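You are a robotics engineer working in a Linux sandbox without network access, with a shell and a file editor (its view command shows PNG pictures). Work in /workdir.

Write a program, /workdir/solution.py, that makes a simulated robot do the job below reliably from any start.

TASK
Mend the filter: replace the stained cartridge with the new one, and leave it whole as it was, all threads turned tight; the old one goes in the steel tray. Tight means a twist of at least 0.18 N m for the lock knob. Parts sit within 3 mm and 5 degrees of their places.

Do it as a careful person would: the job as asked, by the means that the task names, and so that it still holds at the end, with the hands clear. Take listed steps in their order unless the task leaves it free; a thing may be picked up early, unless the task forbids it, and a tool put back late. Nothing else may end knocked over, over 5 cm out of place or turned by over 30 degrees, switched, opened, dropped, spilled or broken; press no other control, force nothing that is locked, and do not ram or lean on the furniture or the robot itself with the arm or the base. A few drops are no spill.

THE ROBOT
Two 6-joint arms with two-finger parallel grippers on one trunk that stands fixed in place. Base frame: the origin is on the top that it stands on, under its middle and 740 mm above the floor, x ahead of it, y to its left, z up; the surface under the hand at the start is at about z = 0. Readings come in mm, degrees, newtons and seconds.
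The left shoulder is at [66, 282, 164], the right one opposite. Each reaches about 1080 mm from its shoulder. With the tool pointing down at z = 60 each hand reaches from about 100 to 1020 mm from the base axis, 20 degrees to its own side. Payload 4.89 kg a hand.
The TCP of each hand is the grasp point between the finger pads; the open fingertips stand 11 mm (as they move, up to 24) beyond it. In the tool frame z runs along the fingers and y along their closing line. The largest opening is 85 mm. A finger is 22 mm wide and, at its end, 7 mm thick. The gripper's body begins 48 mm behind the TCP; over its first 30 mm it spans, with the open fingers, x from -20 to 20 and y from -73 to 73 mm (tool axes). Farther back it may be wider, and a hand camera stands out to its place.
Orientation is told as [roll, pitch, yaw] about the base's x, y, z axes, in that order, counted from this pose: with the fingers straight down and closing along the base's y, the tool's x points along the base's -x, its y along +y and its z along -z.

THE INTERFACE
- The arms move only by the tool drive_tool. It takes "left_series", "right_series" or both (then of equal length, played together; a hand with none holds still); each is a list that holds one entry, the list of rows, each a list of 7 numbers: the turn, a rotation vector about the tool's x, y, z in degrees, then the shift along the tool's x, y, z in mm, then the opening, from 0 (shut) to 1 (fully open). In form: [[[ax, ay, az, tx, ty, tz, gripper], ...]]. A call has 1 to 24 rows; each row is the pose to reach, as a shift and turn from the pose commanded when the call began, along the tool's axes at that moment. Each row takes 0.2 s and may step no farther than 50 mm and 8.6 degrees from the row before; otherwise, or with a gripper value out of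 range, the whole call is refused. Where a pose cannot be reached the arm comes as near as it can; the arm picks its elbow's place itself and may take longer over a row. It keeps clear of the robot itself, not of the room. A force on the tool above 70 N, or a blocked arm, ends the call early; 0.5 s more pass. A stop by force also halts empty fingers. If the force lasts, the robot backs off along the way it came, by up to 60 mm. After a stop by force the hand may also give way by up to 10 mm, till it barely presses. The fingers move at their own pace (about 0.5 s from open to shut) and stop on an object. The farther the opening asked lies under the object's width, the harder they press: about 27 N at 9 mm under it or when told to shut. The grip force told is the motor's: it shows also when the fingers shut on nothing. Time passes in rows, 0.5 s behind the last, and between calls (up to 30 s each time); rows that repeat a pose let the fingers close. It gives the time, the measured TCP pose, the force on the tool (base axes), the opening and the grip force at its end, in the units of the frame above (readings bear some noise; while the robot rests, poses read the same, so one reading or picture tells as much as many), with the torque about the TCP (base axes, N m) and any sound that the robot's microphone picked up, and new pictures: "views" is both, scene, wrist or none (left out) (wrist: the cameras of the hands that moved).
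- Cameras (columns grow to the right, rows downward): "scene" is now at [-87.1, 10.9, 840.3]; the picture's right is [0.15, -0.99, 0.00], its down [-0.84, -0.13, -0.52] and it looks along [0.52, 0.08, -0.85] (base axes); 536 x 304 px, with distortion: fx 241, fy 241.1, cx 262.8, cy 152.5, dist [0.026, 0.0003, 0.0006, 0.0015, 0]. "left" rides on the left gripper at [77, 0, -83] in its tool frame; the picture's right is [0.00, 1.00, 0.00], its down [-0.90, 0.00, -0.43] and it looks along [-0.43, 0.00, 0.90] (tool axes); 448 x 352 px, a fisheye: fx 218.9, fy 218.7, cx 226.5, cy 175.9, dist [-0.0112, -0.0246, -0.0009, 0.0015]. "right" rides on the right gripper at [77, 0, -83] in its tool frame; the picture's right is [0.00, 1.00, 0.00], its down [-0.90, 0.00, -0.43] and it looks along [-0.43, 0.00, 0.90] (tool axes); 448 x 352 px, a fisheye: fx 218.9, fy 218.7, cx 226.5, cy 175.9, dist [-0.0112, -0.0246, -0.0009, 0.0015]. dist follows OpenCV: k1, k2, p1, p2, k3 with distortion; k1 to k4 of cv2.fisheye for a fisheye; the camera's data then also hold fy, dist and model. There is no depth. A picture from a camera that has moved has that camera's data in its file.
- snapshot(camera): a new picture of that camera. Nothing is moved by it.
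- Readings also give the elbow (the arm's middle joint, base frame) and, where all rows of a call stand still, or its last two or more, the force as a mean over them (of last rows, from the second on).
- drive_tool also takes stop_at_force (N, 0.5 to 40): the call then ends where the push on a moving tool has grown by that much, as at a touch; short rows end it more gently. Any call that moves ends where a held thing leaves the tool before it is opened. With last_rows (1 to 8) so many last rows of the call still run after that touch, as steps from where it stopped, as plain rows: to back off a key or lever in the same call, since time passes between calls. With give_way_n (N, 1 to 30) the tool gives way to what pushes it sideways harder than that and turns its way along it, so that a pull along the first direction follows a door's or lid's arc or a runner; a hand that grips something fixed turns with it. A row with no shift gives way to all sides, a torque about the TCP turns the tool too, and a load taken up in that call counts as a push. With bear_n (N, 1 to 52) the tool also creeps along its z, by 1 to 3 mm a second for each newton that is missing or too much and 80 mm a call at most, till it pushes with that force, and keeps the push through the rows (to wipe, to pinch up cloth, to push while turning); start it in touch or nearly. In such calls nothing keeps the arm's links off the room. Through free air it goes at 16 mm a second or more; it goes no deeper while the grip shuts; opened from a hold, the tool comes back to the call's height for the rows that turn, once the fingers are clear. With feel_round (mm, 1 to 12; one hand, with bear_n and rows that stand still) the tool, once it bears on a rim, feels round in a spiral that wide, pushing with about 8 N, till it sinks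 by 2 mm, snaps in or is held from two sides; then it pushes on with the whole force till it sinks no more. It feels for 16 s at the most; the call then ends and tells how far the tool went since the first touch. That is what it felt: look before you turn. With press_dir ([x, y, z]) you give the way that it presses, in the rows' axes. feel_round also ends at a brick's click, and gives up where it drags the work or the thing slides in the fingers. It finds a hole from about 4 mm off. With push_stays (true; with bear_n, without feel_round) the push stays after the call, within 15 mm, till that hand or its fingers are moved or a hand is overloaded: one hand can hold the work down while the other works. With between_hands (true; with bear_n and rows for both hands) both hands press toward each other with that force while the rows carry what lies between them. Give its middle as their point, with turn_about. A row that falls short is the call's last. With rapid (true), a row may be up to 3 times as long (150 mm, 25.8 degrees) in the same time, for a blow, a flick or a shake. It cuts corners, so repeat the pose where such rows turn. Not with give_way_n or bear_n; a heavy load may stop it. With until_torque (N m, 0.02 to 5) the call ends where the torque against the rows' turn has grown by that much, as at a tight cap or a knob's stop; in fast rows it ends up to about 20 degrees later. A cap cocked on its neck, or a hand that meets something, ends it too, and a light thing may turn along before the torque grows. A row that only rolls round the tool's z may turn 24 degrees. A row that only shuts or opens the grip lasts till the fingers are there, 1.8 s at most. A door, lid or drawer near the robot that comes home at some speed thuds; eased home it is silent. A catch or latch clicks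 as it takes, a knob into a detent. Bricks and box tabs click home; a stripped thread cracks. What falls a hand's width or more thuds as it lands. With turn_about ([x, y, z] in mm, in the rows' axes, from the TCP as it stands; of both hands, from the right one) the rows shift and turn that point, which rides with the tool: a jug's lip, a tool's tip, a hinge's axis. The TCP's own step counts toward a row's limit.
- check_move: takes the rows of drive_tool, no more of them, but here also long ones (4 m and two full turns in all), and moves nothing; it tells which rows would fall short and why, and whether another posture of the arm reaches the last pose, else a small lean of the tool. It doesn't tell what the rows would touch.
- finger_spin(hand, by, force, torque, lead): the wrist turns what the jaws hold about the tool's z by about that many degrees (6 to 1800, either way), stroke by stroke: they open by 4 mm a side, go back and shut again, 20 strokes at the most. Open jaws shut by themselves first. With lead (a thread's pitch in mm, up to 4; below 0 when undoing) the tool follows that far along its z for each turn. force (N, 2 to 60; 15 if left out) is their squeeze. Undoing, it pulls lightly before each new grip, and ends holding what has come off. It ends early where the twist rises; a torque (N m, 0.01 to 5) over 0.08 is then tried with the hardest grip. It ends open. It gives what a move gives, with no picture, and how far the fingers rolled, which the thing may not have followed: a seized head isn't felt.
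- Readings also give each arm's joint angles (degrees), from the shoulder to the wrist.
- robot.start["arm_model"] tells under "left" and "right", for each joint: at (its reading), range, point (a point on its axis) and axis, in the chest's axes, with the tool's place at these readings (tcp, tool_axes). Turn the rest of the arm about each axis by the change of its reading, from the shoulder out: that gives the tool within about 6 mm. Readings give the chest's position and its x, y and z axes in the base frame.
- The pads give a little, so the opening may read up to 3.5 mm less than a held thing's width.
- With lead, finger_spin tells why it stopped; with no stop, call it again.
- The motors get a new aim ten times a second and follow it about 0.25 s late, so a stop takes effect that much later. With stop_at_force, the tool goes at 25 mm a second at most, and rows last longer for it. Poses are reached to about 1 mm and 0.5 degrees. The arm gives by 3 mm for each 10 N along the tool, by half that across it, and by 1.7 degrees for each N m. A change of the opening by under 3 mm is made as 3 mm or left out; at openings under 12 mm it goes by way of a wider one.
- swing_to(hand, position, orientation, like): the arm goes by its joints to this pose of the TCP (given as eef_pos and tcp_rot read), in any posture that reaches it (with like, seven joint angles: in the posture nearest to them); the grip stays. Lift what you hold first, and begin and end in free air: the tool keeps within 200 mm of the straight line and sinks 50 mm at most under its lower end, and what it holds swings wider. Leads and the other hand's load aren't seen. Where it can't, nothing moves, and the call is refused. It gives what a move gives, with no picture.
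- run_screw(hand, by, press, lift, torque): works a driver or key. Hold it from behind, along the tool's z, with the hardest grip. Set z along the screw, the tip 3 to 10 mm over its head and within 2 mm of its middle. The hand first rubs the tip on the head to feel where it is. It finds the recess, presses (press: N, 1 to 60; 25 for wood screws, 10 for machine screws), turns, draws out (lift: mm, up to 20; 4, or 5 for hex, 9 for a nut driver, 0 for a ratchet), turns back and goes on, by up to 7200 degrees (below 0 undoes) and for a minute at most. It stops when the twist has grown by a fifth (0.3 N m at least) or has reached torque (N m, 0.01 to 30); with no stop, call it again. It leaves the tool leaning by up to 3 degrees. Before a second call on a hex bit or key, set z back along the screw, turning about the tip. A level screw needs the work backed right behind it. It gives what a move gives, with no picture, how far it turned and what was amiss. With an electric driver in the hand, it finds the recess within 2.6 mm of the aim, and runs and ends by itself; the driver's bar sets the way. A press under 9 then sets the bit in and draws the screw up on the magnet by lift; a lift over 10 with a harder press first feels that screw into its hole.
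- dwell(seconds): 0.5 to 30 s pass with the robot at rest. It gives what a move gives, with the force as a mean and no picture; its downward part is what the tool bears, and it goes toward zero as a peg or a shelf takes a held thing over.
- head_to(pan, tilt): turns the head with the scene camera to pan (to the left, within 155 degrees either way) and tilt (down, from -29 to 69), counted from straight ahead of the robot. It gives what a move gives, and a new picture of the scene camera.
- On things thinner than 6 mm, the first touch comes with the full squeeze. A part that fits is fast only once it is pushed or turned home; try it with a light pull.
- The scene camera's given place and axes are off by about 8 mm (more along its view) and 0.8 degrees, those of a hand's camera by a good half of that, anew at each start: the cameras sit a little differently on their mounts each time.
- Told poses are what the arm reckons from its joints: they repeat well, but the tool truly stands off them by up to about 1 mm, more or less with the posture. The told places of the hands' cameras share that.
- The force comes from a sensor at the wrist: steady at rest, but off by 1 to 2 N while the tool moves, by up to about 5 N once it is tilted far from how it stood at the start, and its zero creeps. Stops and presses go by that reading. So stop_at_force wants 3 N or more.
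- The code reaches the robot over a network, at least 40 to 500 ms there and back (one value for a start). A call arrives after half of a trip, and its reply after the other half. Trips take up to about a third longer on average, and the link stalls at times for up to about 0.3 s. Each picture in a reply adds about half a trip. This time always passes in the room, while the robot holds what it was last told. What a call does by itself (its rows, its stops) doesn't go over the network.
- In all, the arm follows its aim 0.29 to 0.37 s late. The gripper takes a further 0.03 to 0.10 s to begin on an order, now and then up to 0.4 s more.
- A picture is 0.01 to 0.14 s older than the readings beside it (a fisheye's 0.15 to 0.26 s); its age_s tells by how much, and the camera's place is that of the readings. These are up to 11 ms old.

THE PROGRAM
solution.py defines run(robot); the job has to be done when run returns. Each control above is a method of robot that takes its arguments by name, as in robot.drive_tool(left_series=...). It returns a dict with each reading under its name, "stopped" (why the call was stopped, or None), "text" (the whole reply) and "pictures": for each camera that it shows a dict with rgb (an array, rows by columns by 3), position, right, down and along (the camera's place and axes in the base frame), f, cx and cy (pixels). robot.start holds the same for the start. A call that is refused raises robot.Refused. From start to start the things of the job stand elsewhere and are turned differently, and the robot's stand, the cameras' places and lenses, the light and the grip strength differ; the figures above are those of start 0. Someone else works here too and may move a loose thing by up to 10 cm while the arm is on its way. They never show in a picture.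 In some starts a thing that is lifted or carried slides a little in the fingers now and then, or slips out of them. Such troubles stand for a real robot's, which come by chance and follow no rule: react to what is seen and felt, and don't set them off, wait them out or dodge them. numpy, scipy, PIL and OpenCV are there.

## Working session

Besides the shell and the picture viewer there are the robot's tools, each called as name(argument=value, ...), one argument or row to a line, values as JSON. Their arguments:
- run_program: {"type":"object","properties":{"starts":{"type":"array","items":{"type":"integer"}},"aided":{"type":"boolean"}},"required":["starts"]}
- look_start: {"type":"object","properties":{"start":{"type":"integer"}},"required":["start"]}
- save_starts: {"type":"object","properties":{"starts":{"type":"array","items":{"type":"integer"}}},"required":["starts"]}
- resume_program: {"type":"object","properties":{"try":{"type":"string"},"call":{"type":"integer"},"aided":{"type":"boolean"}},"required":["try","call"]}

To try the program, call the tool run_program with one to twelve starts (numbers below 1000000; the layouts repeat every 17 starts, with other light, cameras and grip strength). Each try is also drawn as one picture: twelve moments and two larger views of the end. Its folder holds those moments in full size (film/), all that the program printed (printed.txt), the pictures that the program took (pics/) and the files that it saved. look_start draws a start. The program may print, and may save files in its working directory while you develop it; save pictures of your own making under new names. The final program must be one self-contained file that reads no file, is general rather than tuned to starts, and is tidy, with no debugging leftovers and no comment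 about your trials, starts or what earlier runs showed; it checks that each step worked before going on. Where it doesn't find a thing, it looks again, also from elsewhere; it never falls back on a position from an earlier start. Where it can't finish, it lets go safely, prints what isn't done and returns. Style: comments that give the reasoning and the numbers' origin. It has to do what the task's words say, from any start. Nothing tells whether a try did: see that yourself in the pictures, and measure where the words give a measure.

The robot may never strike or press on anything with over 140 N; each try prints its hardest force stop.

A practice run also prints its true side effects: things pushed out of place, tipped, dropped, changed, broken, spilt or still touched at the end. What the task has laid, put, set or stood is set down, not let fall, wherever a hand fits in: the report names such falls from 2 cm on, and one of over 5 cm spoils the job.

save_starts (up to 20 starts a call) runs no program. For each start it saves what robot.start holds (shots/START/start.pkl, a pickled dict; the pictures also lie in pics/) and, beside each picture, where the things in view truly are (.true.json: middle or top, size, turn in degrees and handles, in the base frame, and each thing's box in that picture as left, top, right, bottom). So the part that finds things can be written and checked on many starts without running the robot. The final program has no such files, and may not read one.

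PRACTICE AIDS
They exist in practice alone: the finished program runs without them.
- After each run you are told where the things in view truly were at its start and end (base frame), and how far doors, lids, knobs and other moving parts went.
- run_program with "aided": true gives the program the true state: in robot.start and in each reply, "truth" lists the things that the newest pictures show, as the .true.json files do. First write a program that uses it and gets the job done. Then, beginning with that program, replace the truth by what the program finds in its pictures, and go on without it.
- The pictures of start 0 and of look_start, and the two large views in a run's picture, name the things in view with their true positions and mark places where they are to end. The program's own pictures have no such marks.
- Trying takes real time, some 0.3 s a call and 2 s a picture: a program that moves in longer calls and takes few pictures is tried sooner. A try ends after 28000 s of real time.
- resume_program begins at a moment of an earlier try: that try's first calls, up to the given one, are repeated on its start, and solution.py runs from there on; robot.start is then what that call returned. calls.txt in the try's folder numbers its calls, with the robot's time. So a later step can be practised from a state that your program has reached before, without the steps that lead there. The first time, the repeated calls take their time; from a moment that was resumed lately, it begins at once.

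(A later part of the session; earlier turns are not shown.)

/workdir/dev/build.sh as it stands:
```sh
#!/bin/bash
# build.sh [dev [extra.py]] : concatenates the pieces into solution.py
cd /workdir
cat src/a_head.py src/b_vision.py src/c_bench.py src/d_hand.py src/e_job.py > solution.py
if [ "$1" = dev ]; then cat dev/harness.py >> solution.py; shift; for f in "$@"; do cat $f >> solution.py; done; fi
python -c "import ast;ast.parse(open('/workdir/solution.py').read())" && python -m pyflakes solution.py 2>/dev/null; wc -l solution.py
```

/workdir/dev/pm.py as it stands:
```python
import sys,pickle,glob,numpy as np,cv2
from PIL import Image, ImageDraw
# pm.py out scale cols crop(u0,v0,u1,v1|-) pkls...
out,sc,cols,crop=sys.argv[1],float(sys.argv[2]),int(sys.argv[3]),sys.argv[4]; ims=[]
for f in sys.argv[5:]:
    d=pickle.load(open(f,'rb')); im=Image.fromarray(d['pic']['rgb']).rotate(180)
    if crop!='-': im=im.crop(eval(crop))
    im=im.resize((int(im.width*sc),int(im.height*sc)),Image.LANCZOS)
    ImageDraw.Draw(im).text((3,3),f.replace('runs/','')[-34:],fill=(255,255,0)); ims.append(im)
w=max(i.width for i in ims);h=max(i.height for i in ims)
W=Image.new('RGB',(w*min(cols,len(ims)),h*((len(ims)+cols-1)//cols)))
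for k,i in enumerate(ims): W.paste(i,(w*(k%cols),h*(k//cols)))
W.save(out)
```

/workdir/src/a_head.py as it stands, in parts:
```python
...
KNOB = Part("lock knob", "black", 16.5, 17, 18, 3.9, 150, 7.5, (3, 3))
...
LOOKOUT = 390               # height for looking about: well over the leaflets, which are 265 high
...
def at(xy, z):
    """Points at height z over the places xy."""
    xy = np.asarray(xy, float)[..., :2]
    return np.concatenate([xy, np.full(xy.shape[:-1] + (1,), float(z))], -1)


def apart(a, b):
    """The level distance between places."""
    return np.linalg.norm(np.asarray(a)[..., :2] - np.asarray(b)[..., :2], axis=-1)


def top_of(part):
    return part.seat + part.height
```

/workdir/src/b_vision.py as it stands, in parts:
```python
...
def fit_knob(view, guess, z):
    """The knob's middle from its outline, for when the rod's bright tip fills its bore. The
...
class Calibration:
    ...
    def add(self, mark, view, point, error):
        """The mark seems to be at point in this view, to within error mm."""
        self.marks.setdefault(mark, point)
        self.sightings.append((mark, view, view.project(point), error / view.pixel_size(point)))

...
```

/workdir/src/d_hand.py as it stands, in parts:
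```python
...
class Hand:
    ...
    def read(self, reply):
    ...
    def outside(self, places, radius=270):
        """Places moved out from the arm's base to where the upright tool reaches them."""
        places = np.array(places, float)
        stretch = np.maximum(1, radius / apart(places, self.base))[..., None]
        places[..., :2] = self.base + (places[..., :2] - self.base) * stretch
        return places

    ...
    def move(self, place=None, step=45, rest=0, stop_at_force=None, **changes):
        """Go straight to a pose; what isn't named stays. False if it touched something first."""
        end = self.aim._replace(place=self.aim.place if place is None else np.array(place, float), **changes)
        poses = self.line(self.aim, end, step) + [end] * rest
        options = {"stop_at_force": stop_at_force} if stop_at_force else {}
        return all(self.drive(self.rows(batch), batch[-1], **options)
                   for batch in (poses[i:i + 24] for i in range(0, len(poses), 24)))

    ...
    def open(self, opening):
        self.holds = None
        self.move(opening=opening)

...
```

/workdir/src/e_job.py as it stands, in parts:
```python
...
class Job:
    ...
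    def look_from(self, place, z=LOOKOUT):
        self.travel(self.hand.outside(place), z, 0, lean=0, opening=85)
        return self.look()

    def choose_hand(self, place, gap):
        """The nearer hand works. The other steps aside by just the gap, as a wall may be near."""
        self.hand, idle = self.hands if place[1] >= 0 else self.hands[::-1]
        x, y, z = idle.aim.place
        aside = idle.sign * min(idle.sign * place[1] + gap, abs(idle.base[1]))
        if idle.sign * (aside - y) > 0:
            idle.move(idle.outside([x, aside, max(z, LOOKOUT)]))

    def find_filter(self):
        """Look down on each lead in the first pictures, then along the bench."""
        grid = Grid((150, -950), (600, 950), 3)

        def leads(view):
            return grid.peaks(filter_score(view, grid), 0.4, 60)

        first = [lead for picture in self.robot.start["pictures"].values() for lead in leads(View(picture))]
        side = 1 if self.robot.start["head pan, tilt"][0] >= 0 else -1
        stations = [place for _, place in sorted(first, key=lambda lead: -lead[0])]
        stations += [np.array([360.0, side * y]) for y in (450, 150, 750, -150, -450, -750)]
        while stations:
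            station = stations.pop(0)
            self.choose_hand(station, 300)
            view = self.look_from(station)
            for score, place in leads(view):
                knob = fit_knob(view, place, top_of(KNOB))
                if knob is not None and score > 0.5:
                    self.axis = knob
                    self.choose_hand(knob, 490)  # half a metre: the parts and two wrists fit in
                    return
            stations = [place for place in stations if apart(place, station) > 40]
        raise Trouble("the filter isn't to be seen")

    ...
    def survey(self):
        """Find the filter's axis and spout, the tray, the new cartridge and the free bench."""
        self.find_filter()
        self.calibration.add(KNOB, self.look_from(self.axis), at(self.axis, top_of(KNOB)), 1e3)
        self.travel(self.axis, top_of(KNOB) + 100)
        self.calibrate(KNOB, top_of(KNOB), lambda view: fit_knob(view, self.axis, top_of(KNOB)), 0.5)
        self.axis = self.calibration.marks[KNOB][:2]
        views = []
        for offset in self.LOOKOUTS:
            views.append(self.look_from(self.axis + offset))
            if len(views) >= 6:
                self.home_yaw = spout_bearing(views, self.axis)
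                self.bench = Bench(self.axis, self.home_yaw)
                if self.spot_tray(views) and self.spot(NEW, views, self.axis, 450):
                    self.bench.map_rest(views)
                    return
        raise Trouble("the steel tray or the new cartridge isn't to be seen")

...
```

```bash
cd /workdir && ls -la src dev && wc -l solution.py src/*.py && grep -n "def " src/e_job.py | head -60
```

```text
dev:
total 72
drwxr-xr-x 2 agent agent 4096 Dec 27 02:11 .
drwxr-xr-x 8 agent agent 4096 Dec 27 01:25 ..
-rw-r--r-- 1 agent agent 9355 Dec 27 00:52 aided1.py
-rw-r--r-- 1 agent agent 9541 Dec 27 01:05 aided2.py
-rwxr-xr-x 1 agent agent  436 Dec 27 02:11 build.sh
-rw-r--r-- 1 agent agent 1380 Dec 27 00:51 cam.py
-rw-r--r-- 1 agent agent  437 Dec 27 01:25 data.py
-rw-r--r-- 1 agent agent 3850 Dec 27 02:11 harness.py
-rw-r--r-- 1 agent agent 2909 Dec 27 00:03 lib0.py
-rw-r--r-- 1 agent agent 4382 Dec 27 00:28 lib1.py
-rw-r--r-- 1 agent agent  603 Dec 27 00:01 mont.py
-rw-r--r-- 1 agent agent  720 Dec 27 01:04 pm.py
-rw-r--r-- 1 agent agent  929 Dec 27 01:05 slides.py

src:
total 96
drwxr-xr-x 2 agent agent  4096 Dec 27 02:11 .
drwxr-xr-x 8 agent agent  4096 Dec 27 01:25 ..
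-rw-r--r-- 1 agent agent  3319 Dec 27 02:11 a_head.py
-rw-r--r-- 1 agent agent 13672 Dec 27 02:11 b_vision.py
-rw-r--r-- 1 agent agent  4780 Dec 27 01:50 c_bench.py
-rw-r--r-- 1 agent agent  8555 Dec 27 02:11 d_hand.py
-rw-r--r-- 1 agent agent 22593 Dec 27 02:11 e_job.py
-rw-r--r-- 1 agent agent  5979 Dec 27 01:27 v0.py
-rw-r--r-- 1 agent agent 12879 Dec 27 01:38 vision.py
  1158 solution.py
    79 src/a_head.py
   270 src/b_vision.py
    82 src/c_bench.py
   168 src/d_hand.py
   491 src/e_job.py
   121 src/v0.py
   275 src/vision.py
  2644 total
3:def depth(part, lean=0):
9:def clear_opening(part):
14:def stand_off(grasp):
28:    def __init__(self, robot):
42:    def travel(self, place, z, yaw=None, **changes):
49:    def look(self):
52:    def look_from(self, place, z=LOOKOUT):
56:    def choose_hand(self, place, gap):
64:    def find_filter(self):
68:        def leads(view):
88:    def calibrate(self, mark, z, sight, error):
100:    def survey(self):
118:    def spot_tray(self, views, empty=True):
127:    def note(self, part, place):
132:    def spot(self, part, views, near, reach):
142:    def locate(self, part):
154:    def plan(self, part, foot, leans=(0, 30, 42, 55)):
176:    def back_off(self, grasp):
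180:    def close_in(self, part, grasp):
203:    def pick(self, part):
219:    def set_down(self, part, pose):
240:    def park(self, part):
256:    def bring_out(self, part):
264:    def feel_for(self, part):
273:    def grip_on_rod(self, part):
282:    def regrip_knob(self, turn):
293:    def centre_on_knob(self):
304:    def unscrew(self):
314:    def take_off(self, part):
324:    def get(self, part):
330:    def remove(self, part):
337:    def discard(self, part):
352:    def hold_over_rod(self, part):
364:    def slide_down(self, part):
374:    def snap_home(self):
383:    def start_thread(self):
395:    def tighten(self):
406:    def screw_on(self):
416:    def install(self, part):
442:    def let_go(self):
455:    def attempt(self, step, part):
469:def run(robot):
```

```bash
cd /workdir && python - <<'EOF'
p='src/e_job.py'; s=open(p).read()
old=s[s.index("    def choose_hand("):s.index("    def find_filter(")]
s=s.replace(old,'''    def make_room(self, place, gap):
        """The idle hand steps aside, by no more than the gap, as a wall may be near."""
        idle, = (hand for hand in self.hands if hand is not self.hand)
        x, y, z = idle.aim.place
        aside = idle.sign * min(idle.sign * place[1] + gap, abs(idle.base[1]))
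        if idle.sign * (aside - y) > 0:
            idle.move(idle.outside([x, aside, max(z, LOOKOUT)]))

''')
s=s.replace('''            self.choose_hand(station, 300)
            view = self.look_from(station)
            for score, place in leads(view):
                knob = fit_knob(view, place, top_of(KNOB))
                if knob is not None and score > 0.5:
                    self.axis = knob
                    self.choose_hand(knob, 490)  # half a metre: the parts and two wrists fit in
                    return
''','''            self.hand = min(self.hands, key=lambda hand: apart(hand.base, station))
            self.make_room(station, 300)
            view = self.look_from(station)
            for score, place in leads(view):
                self.axis = fit_knob(view, place, top_of(KNOB))
                if self.axis is not None and score > 0.5:
                    self.calibration.add(KNOB, view, at(self.axis, top_of(KNOB)), 1.5)
                    return
''')
s=s.replace('''        self.calibration.add(KNOB, self.look_from(self.axis), at(self.axis, top_of(KNOB)), 1e3)
''','''        self.make_room(self.axis, 490)  # the parts stand up to 250 from the filter, and a wrist is wide
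''')
open(p,'w').write(s)
EOF
dev/build.sh dev
```

```text
1158 solution.py
```

run_program(
  starts=[0],
  aided=true,
)

```text
start 0: the program crashed; ended at 260 s after 148 calls; force stops 0; side effects: filter nut is still touched; picture: runs/016_start0/film.png
truly, at the start (base frame, mm): new cartridge middle [388.0, -69.0, 38.0], turned 160.0 degrees; filter housing middle [355.0, 70.0, 87.0], turned -90.0 degrees; lock knob middle [355.0, 70.0, 159.0], turned -90.0 degrees; stained cartridge middle [355.0, 70.0, 70.0], turned -90.0 degrees; filter scrap top [415.0, 242.0, 4.0], turned -86.0 degrees; leaflet middle [600.0, 51.0, 133.0], turned -89.0 degrees; steel tray middle [415.0, 242.0, 14.0], turned -86.0 degrees; enamel dish middle [415.0, -305.0, 25.0], turned -90.0 degrees
truly, at the end (base frame, mm): new cartridge middle [388.0, -69.0, 38.0], turned 160.0 degrees; filter housing middle [355.0, 70.0, 87.0], turned -90.0 degrees; lock knob middle [196.0, 70.0, 9.0], turned -158.0 degrees; stained cartridge middle [355.0, 70.0, 70.0], turned -90.0 degrees; filter scrap top [415.0, 242.0, 4.0], turned -86.0 degrees; steel tray middle [415.0, 242.0, 14.0], turned -86.0 degrees; leaflet middle [614.0, -520.0, 133.0], turned -90.0 degrees; cucumber piece middle [244.0, -305.0, 21.0], turned -90.0 degrees; bamboo board middle [275.0, -305.0, 5.0], turned -90.0 degrees; cucumber piece middle [306.0, -305.0, 21.0], turned -90.0 degrees; leaflet middle [600.0, 51.0, 133.0], turned -89.0 degrees; enamel dish middle [415.0, -305.0, 25.0], turned -90.0 degrees; press frame middle [395.0, -520.0, 62.0], turned -90.0 degrees
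Trying again: the lock knob slipped out of the fingers.
Trying again: the lock knob slipped out of the fingers.
Traceback (most recent call last):
  File "solution.py", line 1158, in run
    _run(_Proxy(robot))
    ~~~~^^^^^^^^^^^^^^^
  File "solution.py", line 1082, in run
    job.attempt(*steps[0][1:])
    ~~~~~~~~~~~^^^^^^^^^^^^^^^
  File "solution.py", line 1058, in attempt
    return step(part) if part else step()
           ~~~~^^^^^^
  File "solution.py", line 931, in remove
    self.park(part)
    ~~~~~~~~~^^^^^^
  File "solution.py", line 851, in park
    if pose and self.set_down(part, pose):
                ~~~~~~~~~~~~~^^^^^^^^^^^^
  File "solution.py", line 826, in set_down
    self.note(part, hand.place)
    ~~~~~~~~~^^^^^^^^^^^^^^^^^^
  File "solution.py", line 1117, in _w
    r = fn(*a, **k); _log('   #', fn.__name__, _fmt(a), '->', _fmt(r)); return r
  File "solution.py", line 729, in note
    self.bench.set_part(part, place)
    ~~~~~~~~~~~~~~~~~~~^^^^^^^^^^^^^
  File "solution.py", line 397, in set_part
    self.things[part] = self.turned([(0, 0, part.widest, 0, part.height)], place, 0)
                        ~~~~~~~~~~~^^^^^^^^^^^^^^^^^^^^^^^^^^^^^^^^^^^^^^^^^^^^^^^^^
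  File "solution.py", line 393, in turned
    shape[:, :2] = place + shape[:, :1] * heading(turn) + shape[:, 1:2] * heading(turn + 90)
                   ~~~~~~^~~~~~~~~~~~~~~~~~~~~~~~~~~~~~
ValueError: operands could not be broadcast together with shapes (3,) (1,2)
```

```bash
cd /workdir && cut -c1-260 runs/016_start0/log.txt | head -250
```

```text
   1 survey/find_filter/make_room t=2.2 p=[457.9, -221.1, 412.5] r=[0.2, 0.1, 0.1] F=[0.0, -0.5, -0.1] M=-0.01 w=85.1  
   2 survey/find_filter/look_from/travel t=4.3 p=[356.6, 78.7, 389.8] r=[0.1, 0.0, 0.0] F=[-0.3, 0.0, 0.2] M=0.01 w=85.1  
   3 survey/find_filter/look_from/look/picture t=5.3 p=[356.8, 79.0, 389.8] r=[0.0, 0.0, 0.0] F=[-0.3, 0.2, 0.7] M=0.0 w=85.1  
   PIC 01_survey-find_filter new:[388, -69, 38] filter:[355, 70, 87] lock:[355, 70, 159] stained:[355, 70, 70] steel:[415, 242, 14]
   # fit_knob [[357.  73.] 168] -> [353.79  72.81]
   4 survey/make_room t=7.4 p=[458.3, -416.9, 412.6] r=[0.3, 0.1, 0.1] F=[0.2, 0.1, -0.1] M=-0.01 w=85.1  
   5 survey/travel t=8.8 p=[353.8, 72.1, 267.6] r=[0.1, 0.1, 0.0] F=[-0.7, -0.4, 0.6] M=0.01 w=85.1  
   6 survey/calibrate/roll t=10.5 p=[353.8, 72.1, 267.5] r=[0.1, 0.0, 102.2] F=[-0.5, -0.4, 0.2] M=0.01 w=85.1  
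   7 survey/calibrate/look/picture t=11.5 p=[353.8, 72.1, 267.6] r=[0.1, 0.0, 102.0] F=[-0.1, -0.4, 0.3] M=0.0 w=85.1  
   PIC 02_survey-calibrate new:[388, -69, 38] filter:[355, 70, 87] lock:[355, 70, 159] stained:[355, 70, 70] steel:[415, 242, 14]
   # fit_knob [[353.79  72.81] 168] -> [351.83  69.46]
   8 survey/calibrate/roll t=13.2 p=[353.7, 72.0, 267.4] r=[0.0, 0.0, 12.1] F=[0.2, -0.6, 0.5] M=0.01 w=85.1  
   9 survey/calibrate/look/picture t=14.2 p=[353.7, 72.0, 267.4] r=[0.0, 0.0, 12.3] F=[-0.2, -0.2, 0.2] M=0.01 w=85.1  
   PIC 03_survey-calibrate new:[388, -69, 38] filter:[355, 70, 87] lock:[355, 70, 159] stained:[355, 70, 70] steel:[415, 242, 14]
   # fit_knob [[353.79  72.81] 168] -> [352.85  72.64]
  10 survey/calibrate/roll t=15.9 p=[353.6, 72.0, 267.9] r=[0.0, -0.1, -78.0] F=[-0.1, 0.0, 0.7] M=0.0 w=85.1  
  11 survey/calibrate/look/picture t=16.9 p=[353.6, 72.0, 267.9] r=[0.0, -0.1, -77.8] F=[-0.4, 0.0, 0.7] M=0.0 w=85.1  
   PIC 04_survey-calibrate new:[388, -69, 38] filter:[355, 70, 87] lock:[355, 70, 159] stained:[355, 70, 70] steel:[415, 242, 14]
   # fit_knob [[353.79  72.81] 168] -> [357.2   70.76]
  12 survey/calibrate/roll t=18.8 p=[354.5, 72.3, 267.7] r=[-0.1, -0.1, -168.0] F=[-0.2, -0.4, 0.5] M=0.0 w=85.1  
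  13 survey/calibrate/look/picture t=19.7 p=[354.6, 72.3, 267.7] r=[-0.1, -0.1, -167.9] F=[-0.1, -0.5, 0.6] M=0.0 w=85.1  
   PIC 05_survey-calibrate new:[388, -69, 38] filter:[355, 70, 87] lock:[355, 70, 159] stained:[355, 70, 70] steel:[415, 242, 14]
   # fit_knob [[353.79  72.81] 168] -> [355.37  67.11]
   ## solve [] [-2.65  0.22  0.15  0.02  0.06 -0.  ] ['[354.36  69.99 168.  ]'] n=5 None
  14 survey/look_from/travel t=21.5 p=[353.4, 72.7, 389.2] r=[0.0, 0.0, -167.9] F=[-0.6, -0.5, 0.2] M=-0.01 w=85.1  
  15 survey/look_from/travel t=26.4 p=[474.4, 290.2, 389.4] r=[-0.3, 0.2, 0.0] F=[-1.1, -0.4, 0.7] M=-0.01 w=85.1  
  16 survey/look_from/look/picture t=27.4 p=[474.3, 290.1, 389.3] r=[-0.2, 0.2, -0.1] F=[-1.1, -0.3, 0.6] M=-0.01 w=85.1  
   PIC 06_survey new:[388, -69, 38] filter:[355, 70, 87] lock:[355, 70, 159] stained:[355, 70, 70] steel:[415, 242, 14]
  17 survey/look_from/travel t=29.2 p=[474.2, 69.0, 389.3] r=[0.0, 0.2, -0.1] F=[-0.7, -0.5, 0.4] M=-0.02 w=85.1  
  18 survey/look_from/look/picture t=30.1 p=[474.4, 69.5, 389.4] r=[-0.2, 0.2, -0.1] F=[-0.5, -0.3, 0.4] M=-0.01 w=85.1  
   PIC 07_survey new:[388, -69, 38] filter:[355, 70, 87] lock:[355, 70, 159] stained:[355, 70, 70] steel:[415, 242, 14]
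  19 survey/look_from/travel t=32.1 p=[473.9, -150.7, 389.8] r=[0.0, 0.1, -0.1] F=[-0.1, -0.1, 0.0] M=0.0 w=85.1  
  20 survey/look_from/look/picture t=33.0 p=[473.9, -150.5, 390.0] r=[0.1, 0.1, -0.1] F=[0.1, -0.5, 0.6] M=0.0 w=85.1  
   PIC 08_survey new:[388, -69, 38] filter:[355, 70, 87] lock:[355, 70, 159] stained:[355, 70, 70]
  21 survey/look_from/travel t=34.6 p=[334.1, -130.5, 389.4] r=[0.1, -0.1, -0.1] F=[0.3, -0.5, 0.9] M=0.0 w=85.1  
  22 survey/look_from/look/picture t=35.6 p=[334.6, -130.6, 389.3] r=[0.1, 0.1, -0.1] F=[0.7, -0.6, 1.1] M=0.0 w=85.1  
   PIC 09_survey new:[388, -69, 38] filter:[355, 70, 87] lock:[355, 70, 159] stained:[355, 70, 70]
  23 survey/look_from/travel t=37.4 p=[333.7, 69.8, 389.9] r=[-0.1, 0.1, -0.1] F=[0.4, -0.8, 0.4] M=0.0 w=85.1  
  24 survey/look_from/look/picture t=38.4 p=[333.9, 69.4, 390.0] r=[0.1, 0.1, -0.1] F=[0.3, -0.7, 0.1] M=0.0 w=85.1  
   PIC 10_survey new:[388, -69, 38] filter:[355, 70, 87] lock:[355, 70, 159] stained:[355, 70, 70] steel:[415, 242, 14]
  25 survey/look_from/travel t=40.2 p=[334.5, 269.7, 389.6] r=[-0.2, 0.0, -0.1] F=[-0.8, -1.0, -0.2] M=0.01 w=85.1  
  26 survey/look_from/look/picture t=41.1 p=[334.6, 269.5, 389.6] r=[0.1, 0.1, -0.1] F=[-0.8, -1.1, -0.1] M=0.0 w=85.1  
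   PIC 11_survey new:[388, -69, 38] filter:[355, 70, 87] lock:[355, 70, 159] stained:[355, 70, 70] steel:[415, 242, 14]
   # spout_bearing [[] [354.36  69.99]] -> 3.00
   # find_tray [[] True] -> [0.71 [414.36 240.99] 5]
   # find_upright [new cartridge [354.36  69.99] 450] -> [[0.33 [390.36 -62.01]]]
   # find_upright [new cartridge [354.36  69.99] 450] -> [[0.55 [390.36 -66.51]]]
   # find_upright [new cartridge [354.36  69.99] 450] -> [[0.62 [390.36 -71.01]]]
   # find_upright [new cartridge [354.36  69.99] 450] -> [[0.55 [387.36 -71.01]]]
   # find_upright [new cartridge [354.36  69.99] 450] -> [[0.50 [387.36 -66.51]]]
   # find_upright [new cartridge [354.36  69.99] 450] -> [[0.37 [387.36 -62.01]]]
   # note [new cartridge [388.91 -67.25]] -> None
   ## survey [] None None
  27 bring_out/plan/can_reach every row is in reach
   # plan [new cartridge [388.91 -67.25   0.  ] [0]] -> Pose([388.91 -67.25  87.  ],18,0,76)
  28 remove/get/take_off/grip_on_rod/travel t=50.9 p=[354.5, 69.6, 239.2] r=[0.2, 0.2, 3.0] F=[-0.4, -0.3, 0.4] M=0.01 w=55.1  
  29 remove/get/take_off/grip_on_rod/touch/lower t=54.1 p=[354.7, 69.4, 179.6] r=[-0.1, 0.1, 3.0] F=[-0.1, -0.3, 0.1] M=0.0 w=55.1  
  30 remove/get/take_off/grip_on_rod/touch/lower t=55.4 p=[354.4, 69.4, 175.6] r=[-0.1, 0.1, 3.0] F=[-0.6, -0.1, 0.7] M=0.0 w=55.1  
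  31 remove/get/take_off/grip_on_rod/settle t=56.6 p=[354.4, 70.5, 175.7] r=[-0.1, 0.1, 3.0] F=[-0.6, -0.4, 0.7] M=0.0 w=55.1  
  32 remove/get/take_off/grip_on_rod/settle t=57.8 p=[354.5, 69.6, 176.6] r=[-0.1, 0.1, 3.0] F=[-0.3, -0.3, 0.0] M=0.0 w=55.1  
  33 remove/get/take_off/grip_on_rod/settle t=58.9 p=[354.3, 69.8, 175.3] r=[-0.1, 0.1, 3.0] F=[-0.1, -0.2, 0.3] M=0.01 w=55.1  
  34 remove/get/take_off/grip_on_rod/settle t=60.1 p=[354.6, 70.8, 176.6] r=[-0.1, 0.1, 3.0] F=[-0.8, -0.7, 0.1] M=0.0 w=55.1  
  35 remove/get/take_off/grip_on_rod/grip t=61.4 p=[354.4, 70.1, 176.9] r=[-0.2, 0.0, 3.0] F=[-0.1, -4.7, -0.1] M=0.02 w=34.0  
  36 remove/get/take_off/centre_on_knob/regrip_knob/open t=63.0 p=[354.4, 70.0, 176.9] r=[-0.2, 0.0, 3.0] F=[-0.9, -0.7, 0.4] M=0.0 w=45.9  
  37 remove/get/take_off/centre_on_knob/regrip_knob/roll t=64.2 p=[354.4, 70.0, 176.9] r=[-0.2, 0.0, -32.9] F=[-0.7, -1.0, 0.0] M=0.0 w=45.9  
  38 remove/get/take_off/centre_on_knob/regrip_knob/grip t=65.5 p=[354.3, 70.6, 177.0] r=[-0.2, 0.0, -32.8] F=[0.0, -0.7, 0.6] M=0.0 w=34.0  
  39 remove/get/take_off/centre_on_knob/regrip_knob/open t=66.7 p=[354.2, 70.6, 177.0] r=[-0.1, 0.0, -32.8] F=[-0.3, -0.5, 0.5] M=0.0 w=45.9  
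  40 remove/get/take_off/centre_on_knob/regrip_knob/roll t=68.2 p=[354.3, 70.5, 176.9] r=[-0.2, -0.1, -123.1] F=[-0.2, -0.4, 0.4] M=-0.01 w=45.9  
  41 remove/get/take_off/centre_on_knob/regrip_knob/grip t=70.2 p=[354.8, 70.0, 177.5] r=[0.1, -0.1, -123.2] F=[3.3, -3.7, 1.5] M=-0.04 w=32.9  
  42 remove/get/take_off/centre_on_knob/open t=71.8 p=[354.9, 69.9, 177.5] r=[0.0, -0.1, -123.2] F=[-0.6, -0.4, 0.0] M=0.0 w=45.5  
  43 remove/get/take_off/centre_on_knob/settle t=73.0 p=[353.9, 70.7, 175.4] r=[0.0, -0.1, -123.2] F=[-0.7, -1.0, 0.5] M=0.01 w=45.5  
  44 remove/get/take_off/centre_on_knob/settle t=74.1 p=[355.1, 69.9, 175.4] r=[0.0, -0.1, -123.2] F=[-0.6, -0.8, 1.0] M=0.01 w=45.5  
  45 remove/get/take_off/centre_on_knob/settle t=75.3 p=[354.8, 71.0, 176.5] r=[0.0, -0.1, -123.2] F=[-0.4, -0.5, 0.5] M=0.01 w=45.5  
  46 remove/get/take_off/centre_on_knob/settle t=76.5 p=[355.2, 69.6, 175.4] r=[0.0, -0.1, -123.2] F=[0.0, -1.0, 0.1] M=0.01 w=45.5  
   ## centre_on_knob [] [354.93  70.19] None
  47 remove/get/take_off/unscrew/regrip_knob/open t=77.4 p=[355.2, 69.7, 175.5] r=[0.0, -0.1, -123.2] F=[-0.7, -1.3, 0.6] M=0.01 w=45.5  
  48 remove/get/take_off/unscrew/regrip_knob/roll t=79.0 p=[355.2, 69.5, 175.4] r=[-0.1, -0.1, 164.9] F=[0.2, -0.4, 0.7] M=0.01 w=45.5  
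  49 remove/get/take_off/unscrew/regrip_knob/grip t=80.3 p=[355.2, 69.8, 175.8] r=[-0.1, -0.1, 165.0] F=[-0.2, 1.3, 1.5] M=-0.06 w=32.9  
  50 remove/get/take_off/unscrew/roll t=84.1 p=[355.0, 69.8, 176.6] r=[0.1, -0.2, 128.8] F=[-0.2, -0.3, 0.6] M=-0.03 w=32.9  
  51 remove/get/take_off/unscrew/pull t=85.0 p=[355.0, 69.8, 176.6] r=[0.1, -0.2, 128.8] F=[1.0, -1.5, -8.6] M=-0.02 w=32.9  
  52 remove/get/take_off/unscrew/pull t=86.0 p=[355.0, 69.8, 176.6] r=[0.1, -0.2, 128.8] F=[-1.2, -0.1, -0.6] M=0.01 w=32.9  
  53 remove/get/take_off/unscrew/regrip_knob/open t=87.1 p=[355.0, 69.8, 176.6] r=[0.1, -0.2, 129.3] F=[-0.6, -1.0, 0.0] M=0.0 w=45.5  
  54 remove/get/take_off/unscrew/regrip_knob/roll t=91.0 p=[354.7, 69.6, 176.2] r=[0.0, -0.1, 164.9] F=[-0.4, -1.2, 0.0] M=0.0 w=45.5  
  55 remove/get/take_off/unscrew/regrip_knob/grip t=93.0 p=[355.3, 69.8, 177.0] r=[0.1, 0.0, 164.8] F=[-0.4, -0.6, 0.5] M=-0.01 w=32.9  
  56 remove/get/take_off/unscrew/roll t=96.8 p=[355.3, 69.6, 178.2] r=[-0.1, 0.0, 128.9] F=[-0.2, 0.8, 0.6] M=-0.04 w=32.9  
  57 remove/get/take_off/unscrew/pull t=97.7 p=[355.3, 69.6, 178.2] r=[-0.1, 0.0, 128.9] F=[0.1, -0.3, -5.0] M=0.01 w=32.9  
  58 remove/get/take_off/unscrew/pull t=98.7 p=[355.3, 69.6, 178.2] r=[-0.1, 0.0, 128.9] F=[-1.3, 0.4, 0.0] M=-0.01 w=32.9  
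  59 remove/get/take_off/unscrew/regrip_knob/open t=99.8 p=[355.2, 69.6, 178.2] r=[-0.2, 0.0, 128.9] F=[-0.7, -0.3, 0.1] M=-0.01 w=45.5  
  60 remove/get/take_off/unscrew/regrip_knob/roll t=103.6 p=[355.1, 69.4, 178.0] r=[0.0, -0.1, 165.2] F=[-0.2, -0.1, -0.6] M=0.0 w=45.5  
  61 remove/get/take_off/unscrew/regrip_knob/grip t=104.9 p=[355.3, 69.8, 178.1] r=[-0.1, -0.1, 165.2] F=[-0.3, -0.2, 0.7] M=0.0 w=32.9  
  62 remove/get/take_off/unscrew/roll t=108.8 p=[355.1, 69.7, 179.1] r=[0.0, -0.1, 129.0] F=[-0.4, -0.9, 0.5] M=-0.02 w=32.9  
  63 remove/get/take_off/unscrew/pull t=109.8 p=[355.1, 69.7, 179.1] r=[0.0, -0.1, 129.1] F=[0.1, -1.2, -5.5] M=-0.02 w=32.9  
  64 remove/get/take_off/unscrew/pull t=110.7 p=[355.1, 69.7, 179.1] r=[0.0, -0.1, 129.1] F=[-1.3, 0.4, 0.0] M=-0.02 w=32.9  
  65 remove/get/take_off/unscrew/regrip_knob/open t=111.9 p=[355.1, 69.7, 179.1] r=[0.0, -0.1, 129.1] F=[-0.9, -0.3, 0.2] M=0.0 w=45.5  
  66 remove/get/take_off/unscrew/regrip_knob/roll t=115.6 p=[354.9, 69.5, 178.8] r=[0.0, 0.0, 164.8] F=[-0.6, -0.3, -0.1] M=0.01 w=45.5  
  67 remove/get/take_off/unscrew/regrip_knob/grip t=117.0 p=[355.0, 69.9, 179.0] r=[0.0, 0.0, 164.9] F=[-0.3, 0.0, 0.0] M=0.01 w=32.9  
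  68 remove/get/take_off/unscrew/roll t=120.7 p=[355.0, 69.9, 180.4] r=[0.1, 0.0, 129.0] F=[0.1, -0.3, 0.7] M=-0.03 w=32.9  
  69 remove/get/take_off/unscrew/pull t=121.7 p=[355.0, 69.9, 180.4] r=[0.1, 0.0, 129.0] F=[0.4, -0.9, -5.6] M=-0.01 w=32.9  
  70 remove/get/take_off/unscrew/pull t=122.6 p=[355.1, 69.9, 180.4] r=[0.1, 0.0, 129.0] F=[-0.7, 0.0, -0.4] M=-0.02 w=32.9  
  71 remove/get/take_off/unscrew/regrip_knob/open t=123.8 p=[355.1, 69.9, 180.4] r=[0.1, 0.0, 129.0] F=[-0.3, -0.5, 0.1] M=-0.01 w=45.5  
  72 remove/get/take_off/unscrew/regrip_knob/roll t=127.5 p=[355.0, 69.6, 180.1] r=[-0.1, -0.1, 165.1] F=[-0.1, -0.2, 0.4] M=0.01 w=45.5  
  73 remove/get/take_off/unscrew/regrip_knob/grip t=128.9 p=[355.0, 69.8, 180.3] r=[-0.1, -0.1, 165.2] F=[-0.2, 0.9, 0.9] M=-0.02 w=32.6  
  74 remove/get/take_off/unscrew/roll t=132.7 p=[354.9, 69.8, 181.3] r=[0.0, -0.2, 128.9] F=[-0.1, 0.1, 0.2] M=-0.03 w=32.6  
  75 remove/get/take_off/unscrew/pull t=133.6 p=[354.9, 69.8, 181.3] r=[0.1, -0.2, 128.9] F=[0.8, -1.0, -8.3] M=-0.03 w=32.6  
  76 remove/get/take_off/unscrew/pull t=134.6 p=[354.9, 69.7, 181.3] r=[0.0, -0.2, 128.9] F=[-0.9, 0.0, -0.8] M=0.02 w=32.6  
  77 remove/get/take_off/unscrew/regrip_knob/open t=135.7 p=[354.9, 69.7, 181.3] r=[0.0, -0.2, 128.9] F=[0.1, 0.0, 0.1] M=0.0 w=45.5  
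  78 remove/get/take_off/unscrew/regrip_knob/roll t=139.5 p=[354.8, 69.5, 181.1] r=[-0.1, -0.1, 165.2] F=[-0.8, -0.5, 0.1] M=0.01 w=45.5  
  79 remove/get/take_off/unscrew/regrip_knob/grip t=140.8 p=[354.9, 69.7, 181.3] r=[-0.2, -0.1, 165.2] F=[-0.5, 1.2, 0.6] M=-0.03 w=32.6  
  80 remove/get/take_off/unscrew/roll t=144.6 p=[355.0, 69.8, 182.2] r=[0.0, -0.2, 129.1] F=[-1.2, -0.3, 0.9] M=-0.03 w=32.6  
  81 remove/get/take_off/unscrew/pull t=145.6 p=[355.0, 69.8, 182.3] r=[0.0, -0.2, 129.0] F=[0.4, -1.2, -8.0] M=-0.01 w=32.6  
  82 remove/get/take_off/unscrew/pull t=146.5 p=[355.0, 69.8, 182.2] r=[-0.1, -0.2, 129.0] F=[-1.6, -0.3, -0.1] M=-0.01 w=32.6  
  83 remove/get/take_off/unscrew/regrip_knob/open t=147.7 p=[355.0, 69.8, 182.2] r=[-0.1, -0.2, 129.0] F=[-0.9, -0.7, 0.1] M=0.0 w=45.5  
  84 remove/get/take_off/unscrew/regrip_knob/roll t=151.4 p=[354.9, 69.6, 182.1] r=[0.2, 0.0, 164.8] F=[-0.7, -0.5, 0.2] M=-0.01 w=45.5  
  85 remove/get/take_off/unscrew/regrip_knob/grip t=153.4 p=[355.0, 69.9, 182.3] r=[0.2, 0.1, 165.0] F=[-0.9, 0.1, 0.7] M=-0.02 w=32.6  
  86 remove/get/take_off/unscrew/roll t=157.2 p=[355.0, 69.9, 183.0] r=[-0.1, 0.0, 129.2] F=[-1.1, -0.9, 0.1] M=0.01 w=32.6  
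  87 remove/get/take_off/unscrew/pull t=158.1 p=[354.9, 69.7, 186.2] r=[-0.1, 0.0, 129.1] F=[-0.6, -0.8, 0.2] M=0.0 w=32.6  
  88 remove/get/take_off/unscrew/pull t=159.1 p=[355.0, 69.5, 183.6] r=[-0.1, 0.0, 129.1] F=[-1.4, -1.4, 0.2] M=0.0 w=32.6  
  89 remove/get/take_off t=160.8 p=[354.7, 69.8, 207.6] r=[-0.1, 0.0, 129.1] F=[-0.9, -0.4, 0.1] M=-0.01 w=32.6  
  90 remove/park/plan/can_reach every row is in reach
   # plan [lock knob [194.36  69.99   0.  ] [0]] -> Pose([194.36  69.99  26.  ],3,0,55)
  91 remove/park/set_down/travel t=166.1 p=[194.7, 69.9, 207.6] r=[-0.2, -0.3, 3.0] F=[-0.1, -0.4, 0.6] M=0.0 w=0.0 stopped in row 16 (left hand): the held thing left the tool; the commanded pose is now the measured one ['heard: thud']
PRINT Trying again: the lock knob slipped out of the fingers.
  92 let_go/open t=167.1 p=[194.7, 69.8, 207.5] r=[-0.1, -0.2, 3.1] F=[-0.5, -0.4, 0.6] M=0.0 w=0.0  
  93 let_go t=168.0 p=[194.5, 69.8, 240.2] r=[-0.2, -0.2, 3.1] F=[-0.9, -0.7, 0.5] M=-0.01 w=0.0  
  94 feel_for/travel t=169.6 p=[355.7, 70.1, 241.0] r=[-0.1, 0.0, 3.0] F=[-0.3, -0.9, 0.5] M=0.0 w=15.9  
  95 feel_for/touch/lower t=172.1 p=[355.1, 70.0, 197.1] r=[-0.1, -0.2, 3.1] F=[-1.1, -1.0, 0.9] M=0.02 w=15.9  
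  96 feel_for/touch/lower t=174.4 p=[355.2, 70.0, 184.5] r=[-0.2, -0.2, 3.1] F=[-0.9, -0.9, 0.5] M=0.01 w=15.9  
  97 feel_for t=175.6 p=[354.6, 70.3, 241.0] r=[-0.2, -0.3, 3.1] F=[-1.3, -0.8, 0.3] M=0.01 w=15.9  
   ## feel_for [lock knob] nan None
  98 remove/get/pick/locate/look_from/travel t=176.5 p=[354.7, 70.3, 258.5] r=[-0.2, -0.3, 3.1] F=[-0.7, -1.1, -0.1] M=-0.01 w=15.9  
  99 remove/get/pick/locate/look_from/travel t=178.1 p=[194.3, 70.1, 258.4] r=[-0.2, -0.5, 0.1] F=[-0.5, -1.2, 0.3] M=0.0 w=85.1  
 100 remove/get/pick/locate/look_from/look/picture t=179.1 p=[194.7, 69.9, 258.4] r=[-0.2, -0.3, 0.0] F=[-0.3, -1.3, 0.5] M=0.0 w=85.1  
   PIC 12_remove-get-pick-locate new:[388, -69, 38] filter:[355, 70, 87] lock:[183, 110, 9] stained:[355, 70, 70] steel:[415, 242, 14]
   # find_upright [lock knob [194.7  69.9] 130] -> [[0.61 [184.7 109.4]]]
   # note [lock knob [184.7 109.4]] -> None
 101 remove/get/pick/plan/can_reach every row is in reach
   # plan [lock knob [184.7 109.4   0. ]] -> Pose([184.7 109.4  26. ],3,0,55)
 102 remove/get/pick/close_in/travel t=181.3 p=[184.7, 109.7, 239.5] r=[-0.3, -0.2, 3.0] F=[-0.5, -0.6, 0.8] M=0.01 w=55.1  
 103 remove/get/pick/close_in/lower t=189.2 p=[185.3, 109.0, 62.3] r=[-0.1, -0.2, 3.0] F=[-0.2, -0.8, 0.8] M=0.0 w=55.1  
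 104 remove/get/pick/close_in/look/picture t=190.1 p=[185.3, 109.0, 62.4] r=[-0.2, -0.2, 3.0] F=[0.3, -0.4, 0.9] M=0.0 w=55.1  
   PIC 13_remove-get-pick-close_in new:[388, -69, 38] filter:[355, 70, 87] lock:[183, 110, 9] stained:[355, 70, 70] steel:[415, 242, 14]
   # find_upright [lock knob [184.7 109.4] 12 0.00] -> [[0.76 [181.7 109.4]]]
   # fit_hole [lock knob [184.7 109.4] 18.00] -> [182.22 109.86]
 105 remove/get/pick/close_in/settle t=191.5 p=[182.6, 109.4, 61.5] r=[-0.2, -0.2, 3.0] F=[-0.6, -0.9, 1.2] M=0.0 w=55.1  
 106 remove/get/pick/close_in/settle t=192.7 p=[182.5, 110.4, 62.3] r=[-0.2, -0.2, 3.0] F=[-0.8, -1.1, 0.4] M=0.0 w=55.1  
 107 remove/get/pick/close_in/settle t=193.8 p=[181.7, 109.9, 61.5] r=[-0.2, -0.2, 3.0] F=[-0.5, -1.0, 0.5] M=0.0 w=55.1  
 108 remove/get/pick/close_in/settle t=195.0 p=[182.4, 109.6, 62.3] r=[-0.2, -0.2, 3.0] F=[-0.3, -1.0, 0.2] M=-0.01 w=55.1  
 109 remove/get/pick/close_in t=197.2 p=[182.7, 109.4, 26.6] r=[-0.2, -0.2, 3.0] F=[-0.5, -1.0, 0.8] M=0.0 w=55.1  
 110 remove/get/pick/close_in/settle t=198.3 p=[181.7, 110.1, 25.9] r=[-0.2, -0.2, 3.0] F=[-0.2, -0.8, 0.4] M=0.0 w=55.1  
 111 remove/get/pick/close_in/settle t=199.5 p=[182.4, 109.7, 25.7] r=[-0.2, -0.2, 3.0] F=[-0.6, -0.6, 0.5] M=0.01 w=55.1  
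 112 remove/get/pick/close_in/grip t=200.8 p=[182.4, 109.7, 25.7] r=[-0.2, -0.2, 3.0] F=[-0.7, -1.0, 0.7] M=0.01 w=33.7  
 113 remove/get/pick/close_in/look/picture t=201.8 p=[182.4, 109.7, 25.7] r=[-0.2, -0.2, 3.0] F=[-0.2, -0.6, 0.5] M=0.01 w=33.7  
   PIC 14_remove-get-pick-close_in new:[388, -69, 38] filter:[355, 70, 87] lock:[183, 110, 9]/tilt1 stained:[355, 70, 70] steel:[415, 242, 14]
   # fit_hole [lock knob [182.4 109.7  25.7] 18.00] -> [180.6  109.67]
   ## close_in [lock knob Pose([184.7 109.4  26. ],3,0,55)] 0.17 True
 114 remove/get/pick t=203.7 p=[180.9, 109.9, 207.6] r=[-0.2, -0.3, 3.0] F=[-0.2, 0.3, 0.3] M=0.0 w=33.7  
 115 remove/park/plan/can_reach every row is in reach
   # plan [lock knob [194.36  69.99   0.  ] [0]] -> Pose([194.36  69.99  26.  ],3,0,55)
 116 remove/park/set_down/travel t=206.0 p=[193.1, 69.7, 208.2] r=[-0.1, -0.2, 3.0] F=[-0.1, -0.2, 0.3] M=0.0 w=32.9  
 117 remove/park/set_down/lower t=206.6 p=[193.1, 70.3, 206.1] r=[-0.1, -0.2, 3.0] F=[-0.7, -0.6, 0.5] M=0.01 w=0.0 stopped in row 1 (left hand): the held thing left the tool; the commanded pose is now the measured one ['heard: thud']
PRINT Trying again: the lock knob slipped out of the fingers.
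 118 let_go/open t=207.5 p=[193.0, 70.4, 206.2] r=[-0.2, -0.2, 3.0] F=[-0.5, -0.5, 0.5] M=0.01 w=0.0  
 119 let_go t=208.5 p=[193.1, 70.7, 239.8] r=[-0.2, -0.3, 3.0] F=[-0.9, -0.9, -0.1] M=0.0 w=0.0  
 120 feel_for/travel t=210.1 p=[355.3, 69.8, 240.5] r=[-0.2, -0.1, 3.0] F=[-0.9, -0.7, 0.9] M=0.0 w=15.9  
 121 feel_for/touch/lower t=212.6 p=[354.9, 70.0, 196.7] r=[-0.2, -0.3, 3.0] F=[-0.5, -0.9, 1.1] M=0.0 w=15.9  
 122 feel_for/touch/lower t=214.9 p=[354.7, 69.9, 184.5] r=[-0.2, -0.3, 3.0] F=[-0.3, -0.4, 0.4] M=0.0 w=15.9  
 123 feel_for t=216.1 p=[354.1, 70.3, 240.8] r=[-0.2, -0.3, 3.0] F=[-0.1, 0.0, 0.5] M=-0.01 w=15.9  
   ## feel_for [lock knob] nan None
 124 remove/get/pick/locate/look_from/travel t=217.0 p=[354.1, 70.3, 259.1] r=[-0.2, -0.3, 3.0] F=[-0.7, -0.6, -0.6] M=0.0 w=15.9  
 125 remove/get/pick/locate/look_from/travel t=218.6 p=[184.5, 110.4, 257.9] r=[0.0, -0.4, 0.2] F=[-0.2, -1.0, -0.2] M=0.01 w=85.1  
 126 remove/get/pick/locate/look_from/look/picture t=219.5 p=[184.6, 110.0, 257.9] r=[0.1, -0.1, 0.2] F=[-0.3, -0.7, 0.1] M=0.0 w=85.1  
   PIC 15_remove-get-pick-locate new:[388, -69, 38] filter:[355, 70, 87] lock:[194, 70, 9] stained:[355, 70, 70] steel:[415, 242, 14]
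   # find_upright [lock knob [184.7 109.4] 130] -> [[0.59 [194.2  70.9]]]
   # note [lock knob [194.2  70.9]] -> None
 127 remove/get/pick/plan/can_reach every row is in reach
   # plan [lock knob [194.2  70.9   0. ]] -> Pose([194.2  70.9  26. ],3,0,55)
 128 remove/get/pick/close_in/travel t=221.9 p=[193.6, 71.2, 239.7] r=[0.3, -0.1, 2.8] F=[-0.2, -0.2, 0.3] M=0.01 w=55.1  
 129 remove/get/pick/close_in/lower t=229.9 p=[194.5, 70.5, 62.3] r=[0.1, -0.1, 2.7] F=[-0.8, -0.4, 0.5] M=0.01 w=55.1  
 130 remove/get/pick/close_in/look/picture t=230.8 p=[194.5, 70.5, 62.3] r=[0.0, -0.1, 2.7] F=[-0.5, -0.8, 1.0] M=0.01 w=55.1  
   PIC 16_remove-get-pick-close_in new:[388, -69, 38] filter:[355, 70, 87] lock:[194, 70, 9] stained:[355, 70, 70] steel:[415, 242, 14]
   # find_upright [lock knob [194.2  70.9] 12 0.00] -> [[0.74 [192.7  69.4]]]
   # fit_hole [lock knob [194.2  70.9] 18.00] -> [192.27  69.51]
 131 remove/get/pick/close_in/settle t=232.2 p=[192.7, 69.1, 62.3] r=[0.0, -0.1, 2.7] F=[-0.5, -0.9, 1.1] M=0.0 w=55.1  
 132 remove/get/pick/close_in/settle t=233.3 p=[192.8, 70.3, 61.3] r=[0.0, -0.1, 2.7] F=[-0.1, -0.6, 1.6] M=0.02 w=55.1  
 133 remove/get/pick/close_in/settle t=234.5 p=[191.9, 69.0, 62.2] r=[0.0, -0.1, 2.7] F=[-0.4, -0.8, 0.6] M=-0.01 w=55.1  
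 134 remove/get/pick/close_in/settle t=235.7 p=[191.9, 69.0, 62.2] r=[0.0, -0.1, 2.7] F=[-0.3, -0.6, 0.5] M=-0.01 w=55.1  
 135 remove/get/pick/close_in t=237.8 p=[191.8, 70.2, 26.0] r=[0.0, -0.1, 2.7] F=[-0.7, -0.8, 1.1] M=0.02 w=55.1  
 136 remove/get/pick/close_in/settle t=239.0 p=[192.0, 69.0, 25.9] r=[0.0, -0.1, 2.7] F=[-0.4, -0.6, 0.7] M=0.02 w=55.1  
 137 remove/get/pick/close_in/settle t=240.2 p=[192.8, 69.1, 25.8] r=[0.0, -0.1, 2.7] F=[-0.4, -0.5, 0.4] M=0.01 w=55.1  
 138 remove/get/pick/close_in/settle t=241.3 p=[191.7, 70.0, 25.9] r=[0.0, -0.1, 2.7] F=[-1.0, -0.8, 0.7] M=0.01 w=55.1  
 139 remove/get/pick/close_in/settle t=242.5 p=[192.9, 69.1, 25.8] r=[0.1, -0.1, 2.7] F=[-0.6, -0.2, 0.6] M=0.0 w=55.1  
 140 remove/get/pick/close_in/grip t=243.8 p=[192.9, 69.3, 26.9] r=[0.0, -0.2, 3.1] F=[-1.4, 0.1, 1.2] M=0.0 w=34.0  
 141 remove/get/pick/close_in/look/picture t=244.8 p=[192.9, 69.3, 26.9] r=[0.0, -0.1, 3.1] F=[-1.2, -0.2, 1.3] M=0.0 w=34.0  
   PIC 17_remove-get-pick-close_in new:[388, -69, 38] filter:[355, 70, 87] lock:[194, 70, 9] stained:[355, 70, 70] steel:[415, 242, 14]
   # fit_hole [lock knob [192.9  69.3  26.9] 18.00] -> [190.75  69.36]
   ## close_in [lock knob Pose([194.2  70.9  26. ],3,0,55)] 0.61 True
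 142 remove/get/pick t=246.7 p=[192.3, 70.0, 208.6] r=[0.0, -0.1, 3.1] F=[-0.6, -0.8, 0.0] M=0.01 w=34.0  
 143 remove/park/plan/can_reach every row is in reach
   # plan [lock knob [194.36  69.99   0.  ] [0]] -> Pose([194.36  69.99  26.  ],3,0,55)
 144 remove/park/set_down/travel t=248.9 p=[194.1, 70.5, 208.3] r=[-0.1, -0.2, 3.1] F=[-0.8, -0.4, -0.3] M=0.0 w=34.0  
 145 remove/park/set_down/lower t=256.5 p=[194.8, 70.3, 38.8] r=[-0.1, -0.2, 3.1] F=[-0.2, -1.0, 0.2] M=0.0 w=34.0  
 146 remove/park/set_down t=257.5 p=[194.8, 70.3, 38.7] r=[-0.1, -0.2, 3.1] F=[-0.4, -1.0, 0.0] M=0.0 w=34.0  
 147 remove/park/set_down/touch/lower t=258.5 p=[194.8, 70.4, 30.7] r=[-0.1, -0.2, 3.1] F=[-0.4, -0.5, 0.8] M=0.01 w=34.0  
 148 remove/park/set_down/touch/lower t=260.1 p=[194.7, 70.3, 26.9] r=[-0.1, -0.3, 3.1] F=[-0.1, -0.8, 1.5] M=-0.01 w=34.0 TOUCH 
```

View /workdir/runs/016_start0/film.png

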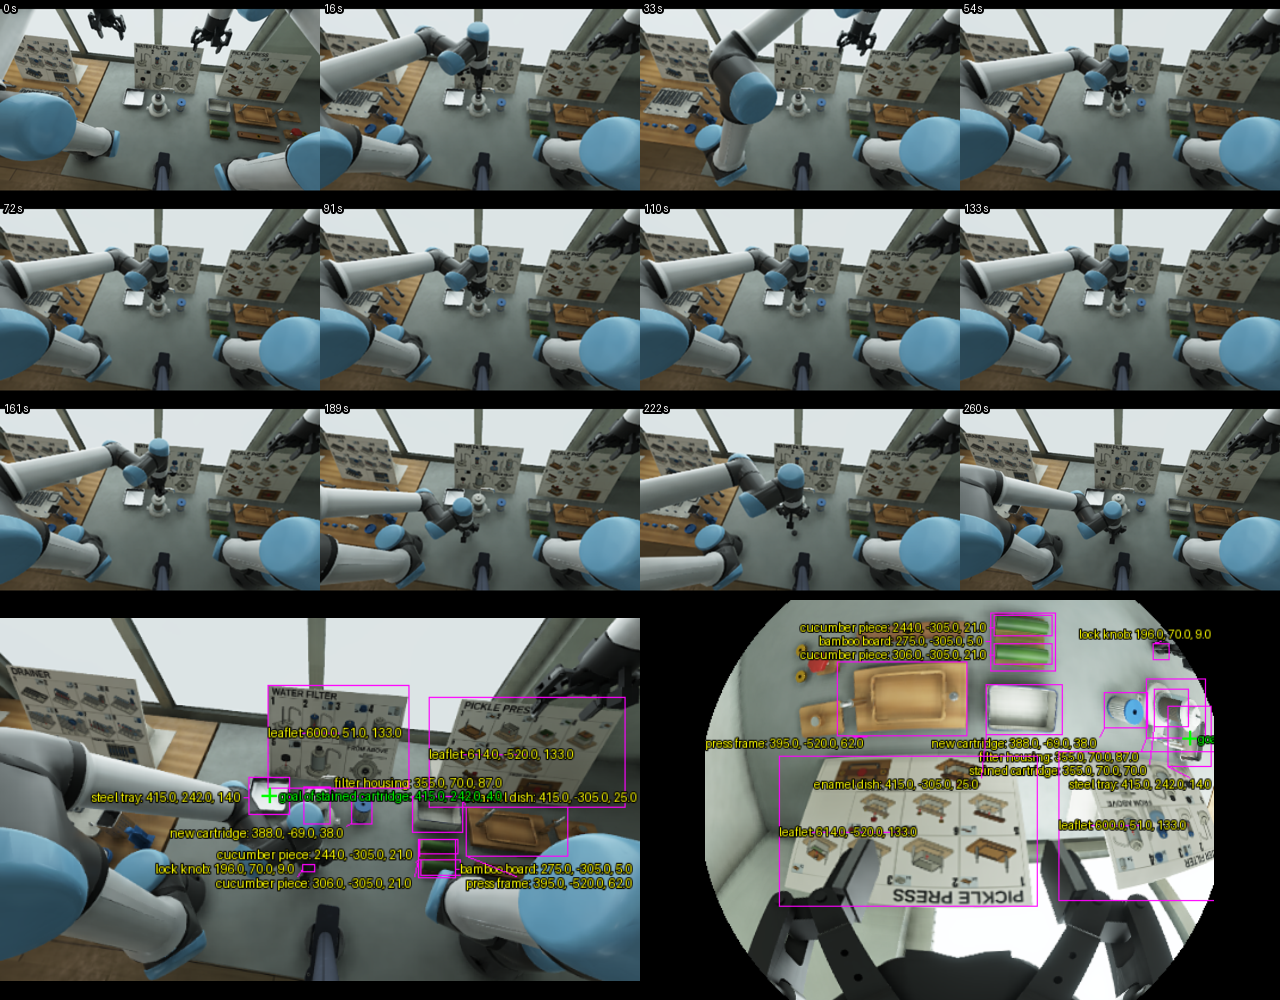

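```bash
cd /workdir && python dev/pm.py /tmp/m.png 2 2 "(100,60,350,260)" runs/016_start0/1[3467]*.pkl; grep -h "left the tool" -r runs/*/log.txt runs/*/printed.txt | cut -c1-150 | head; sed -n 88,93p runs/016_start0/calls.txt | cut -c1-300
```

```text
  91 remove/park/set_down/travel t=166.1 p=[194.7, 69.9, 207.6] r=[-0.2, -0.3, 3.0] F=[-0.1, -0.4, 0.6] M=0.0 w=0.0 stopped in row 16 (left hand): the
 117 remove/park/set_down/lower t=206.6 p=[193.1, 70.3, 206.1] r=[-0.1, -0.2, 3.0] F=[-0.7, -0.6, 0.5] M=0.01 w=0.0 stopped in row 1 (left hand): the 
88 159.1 s drive_tool
89 160.8 s drive_tool
90 162.1 s check_move
91 166.1 s drive_tool
92 167.1 s drive_tool
93 168.0 s drive_tool
```

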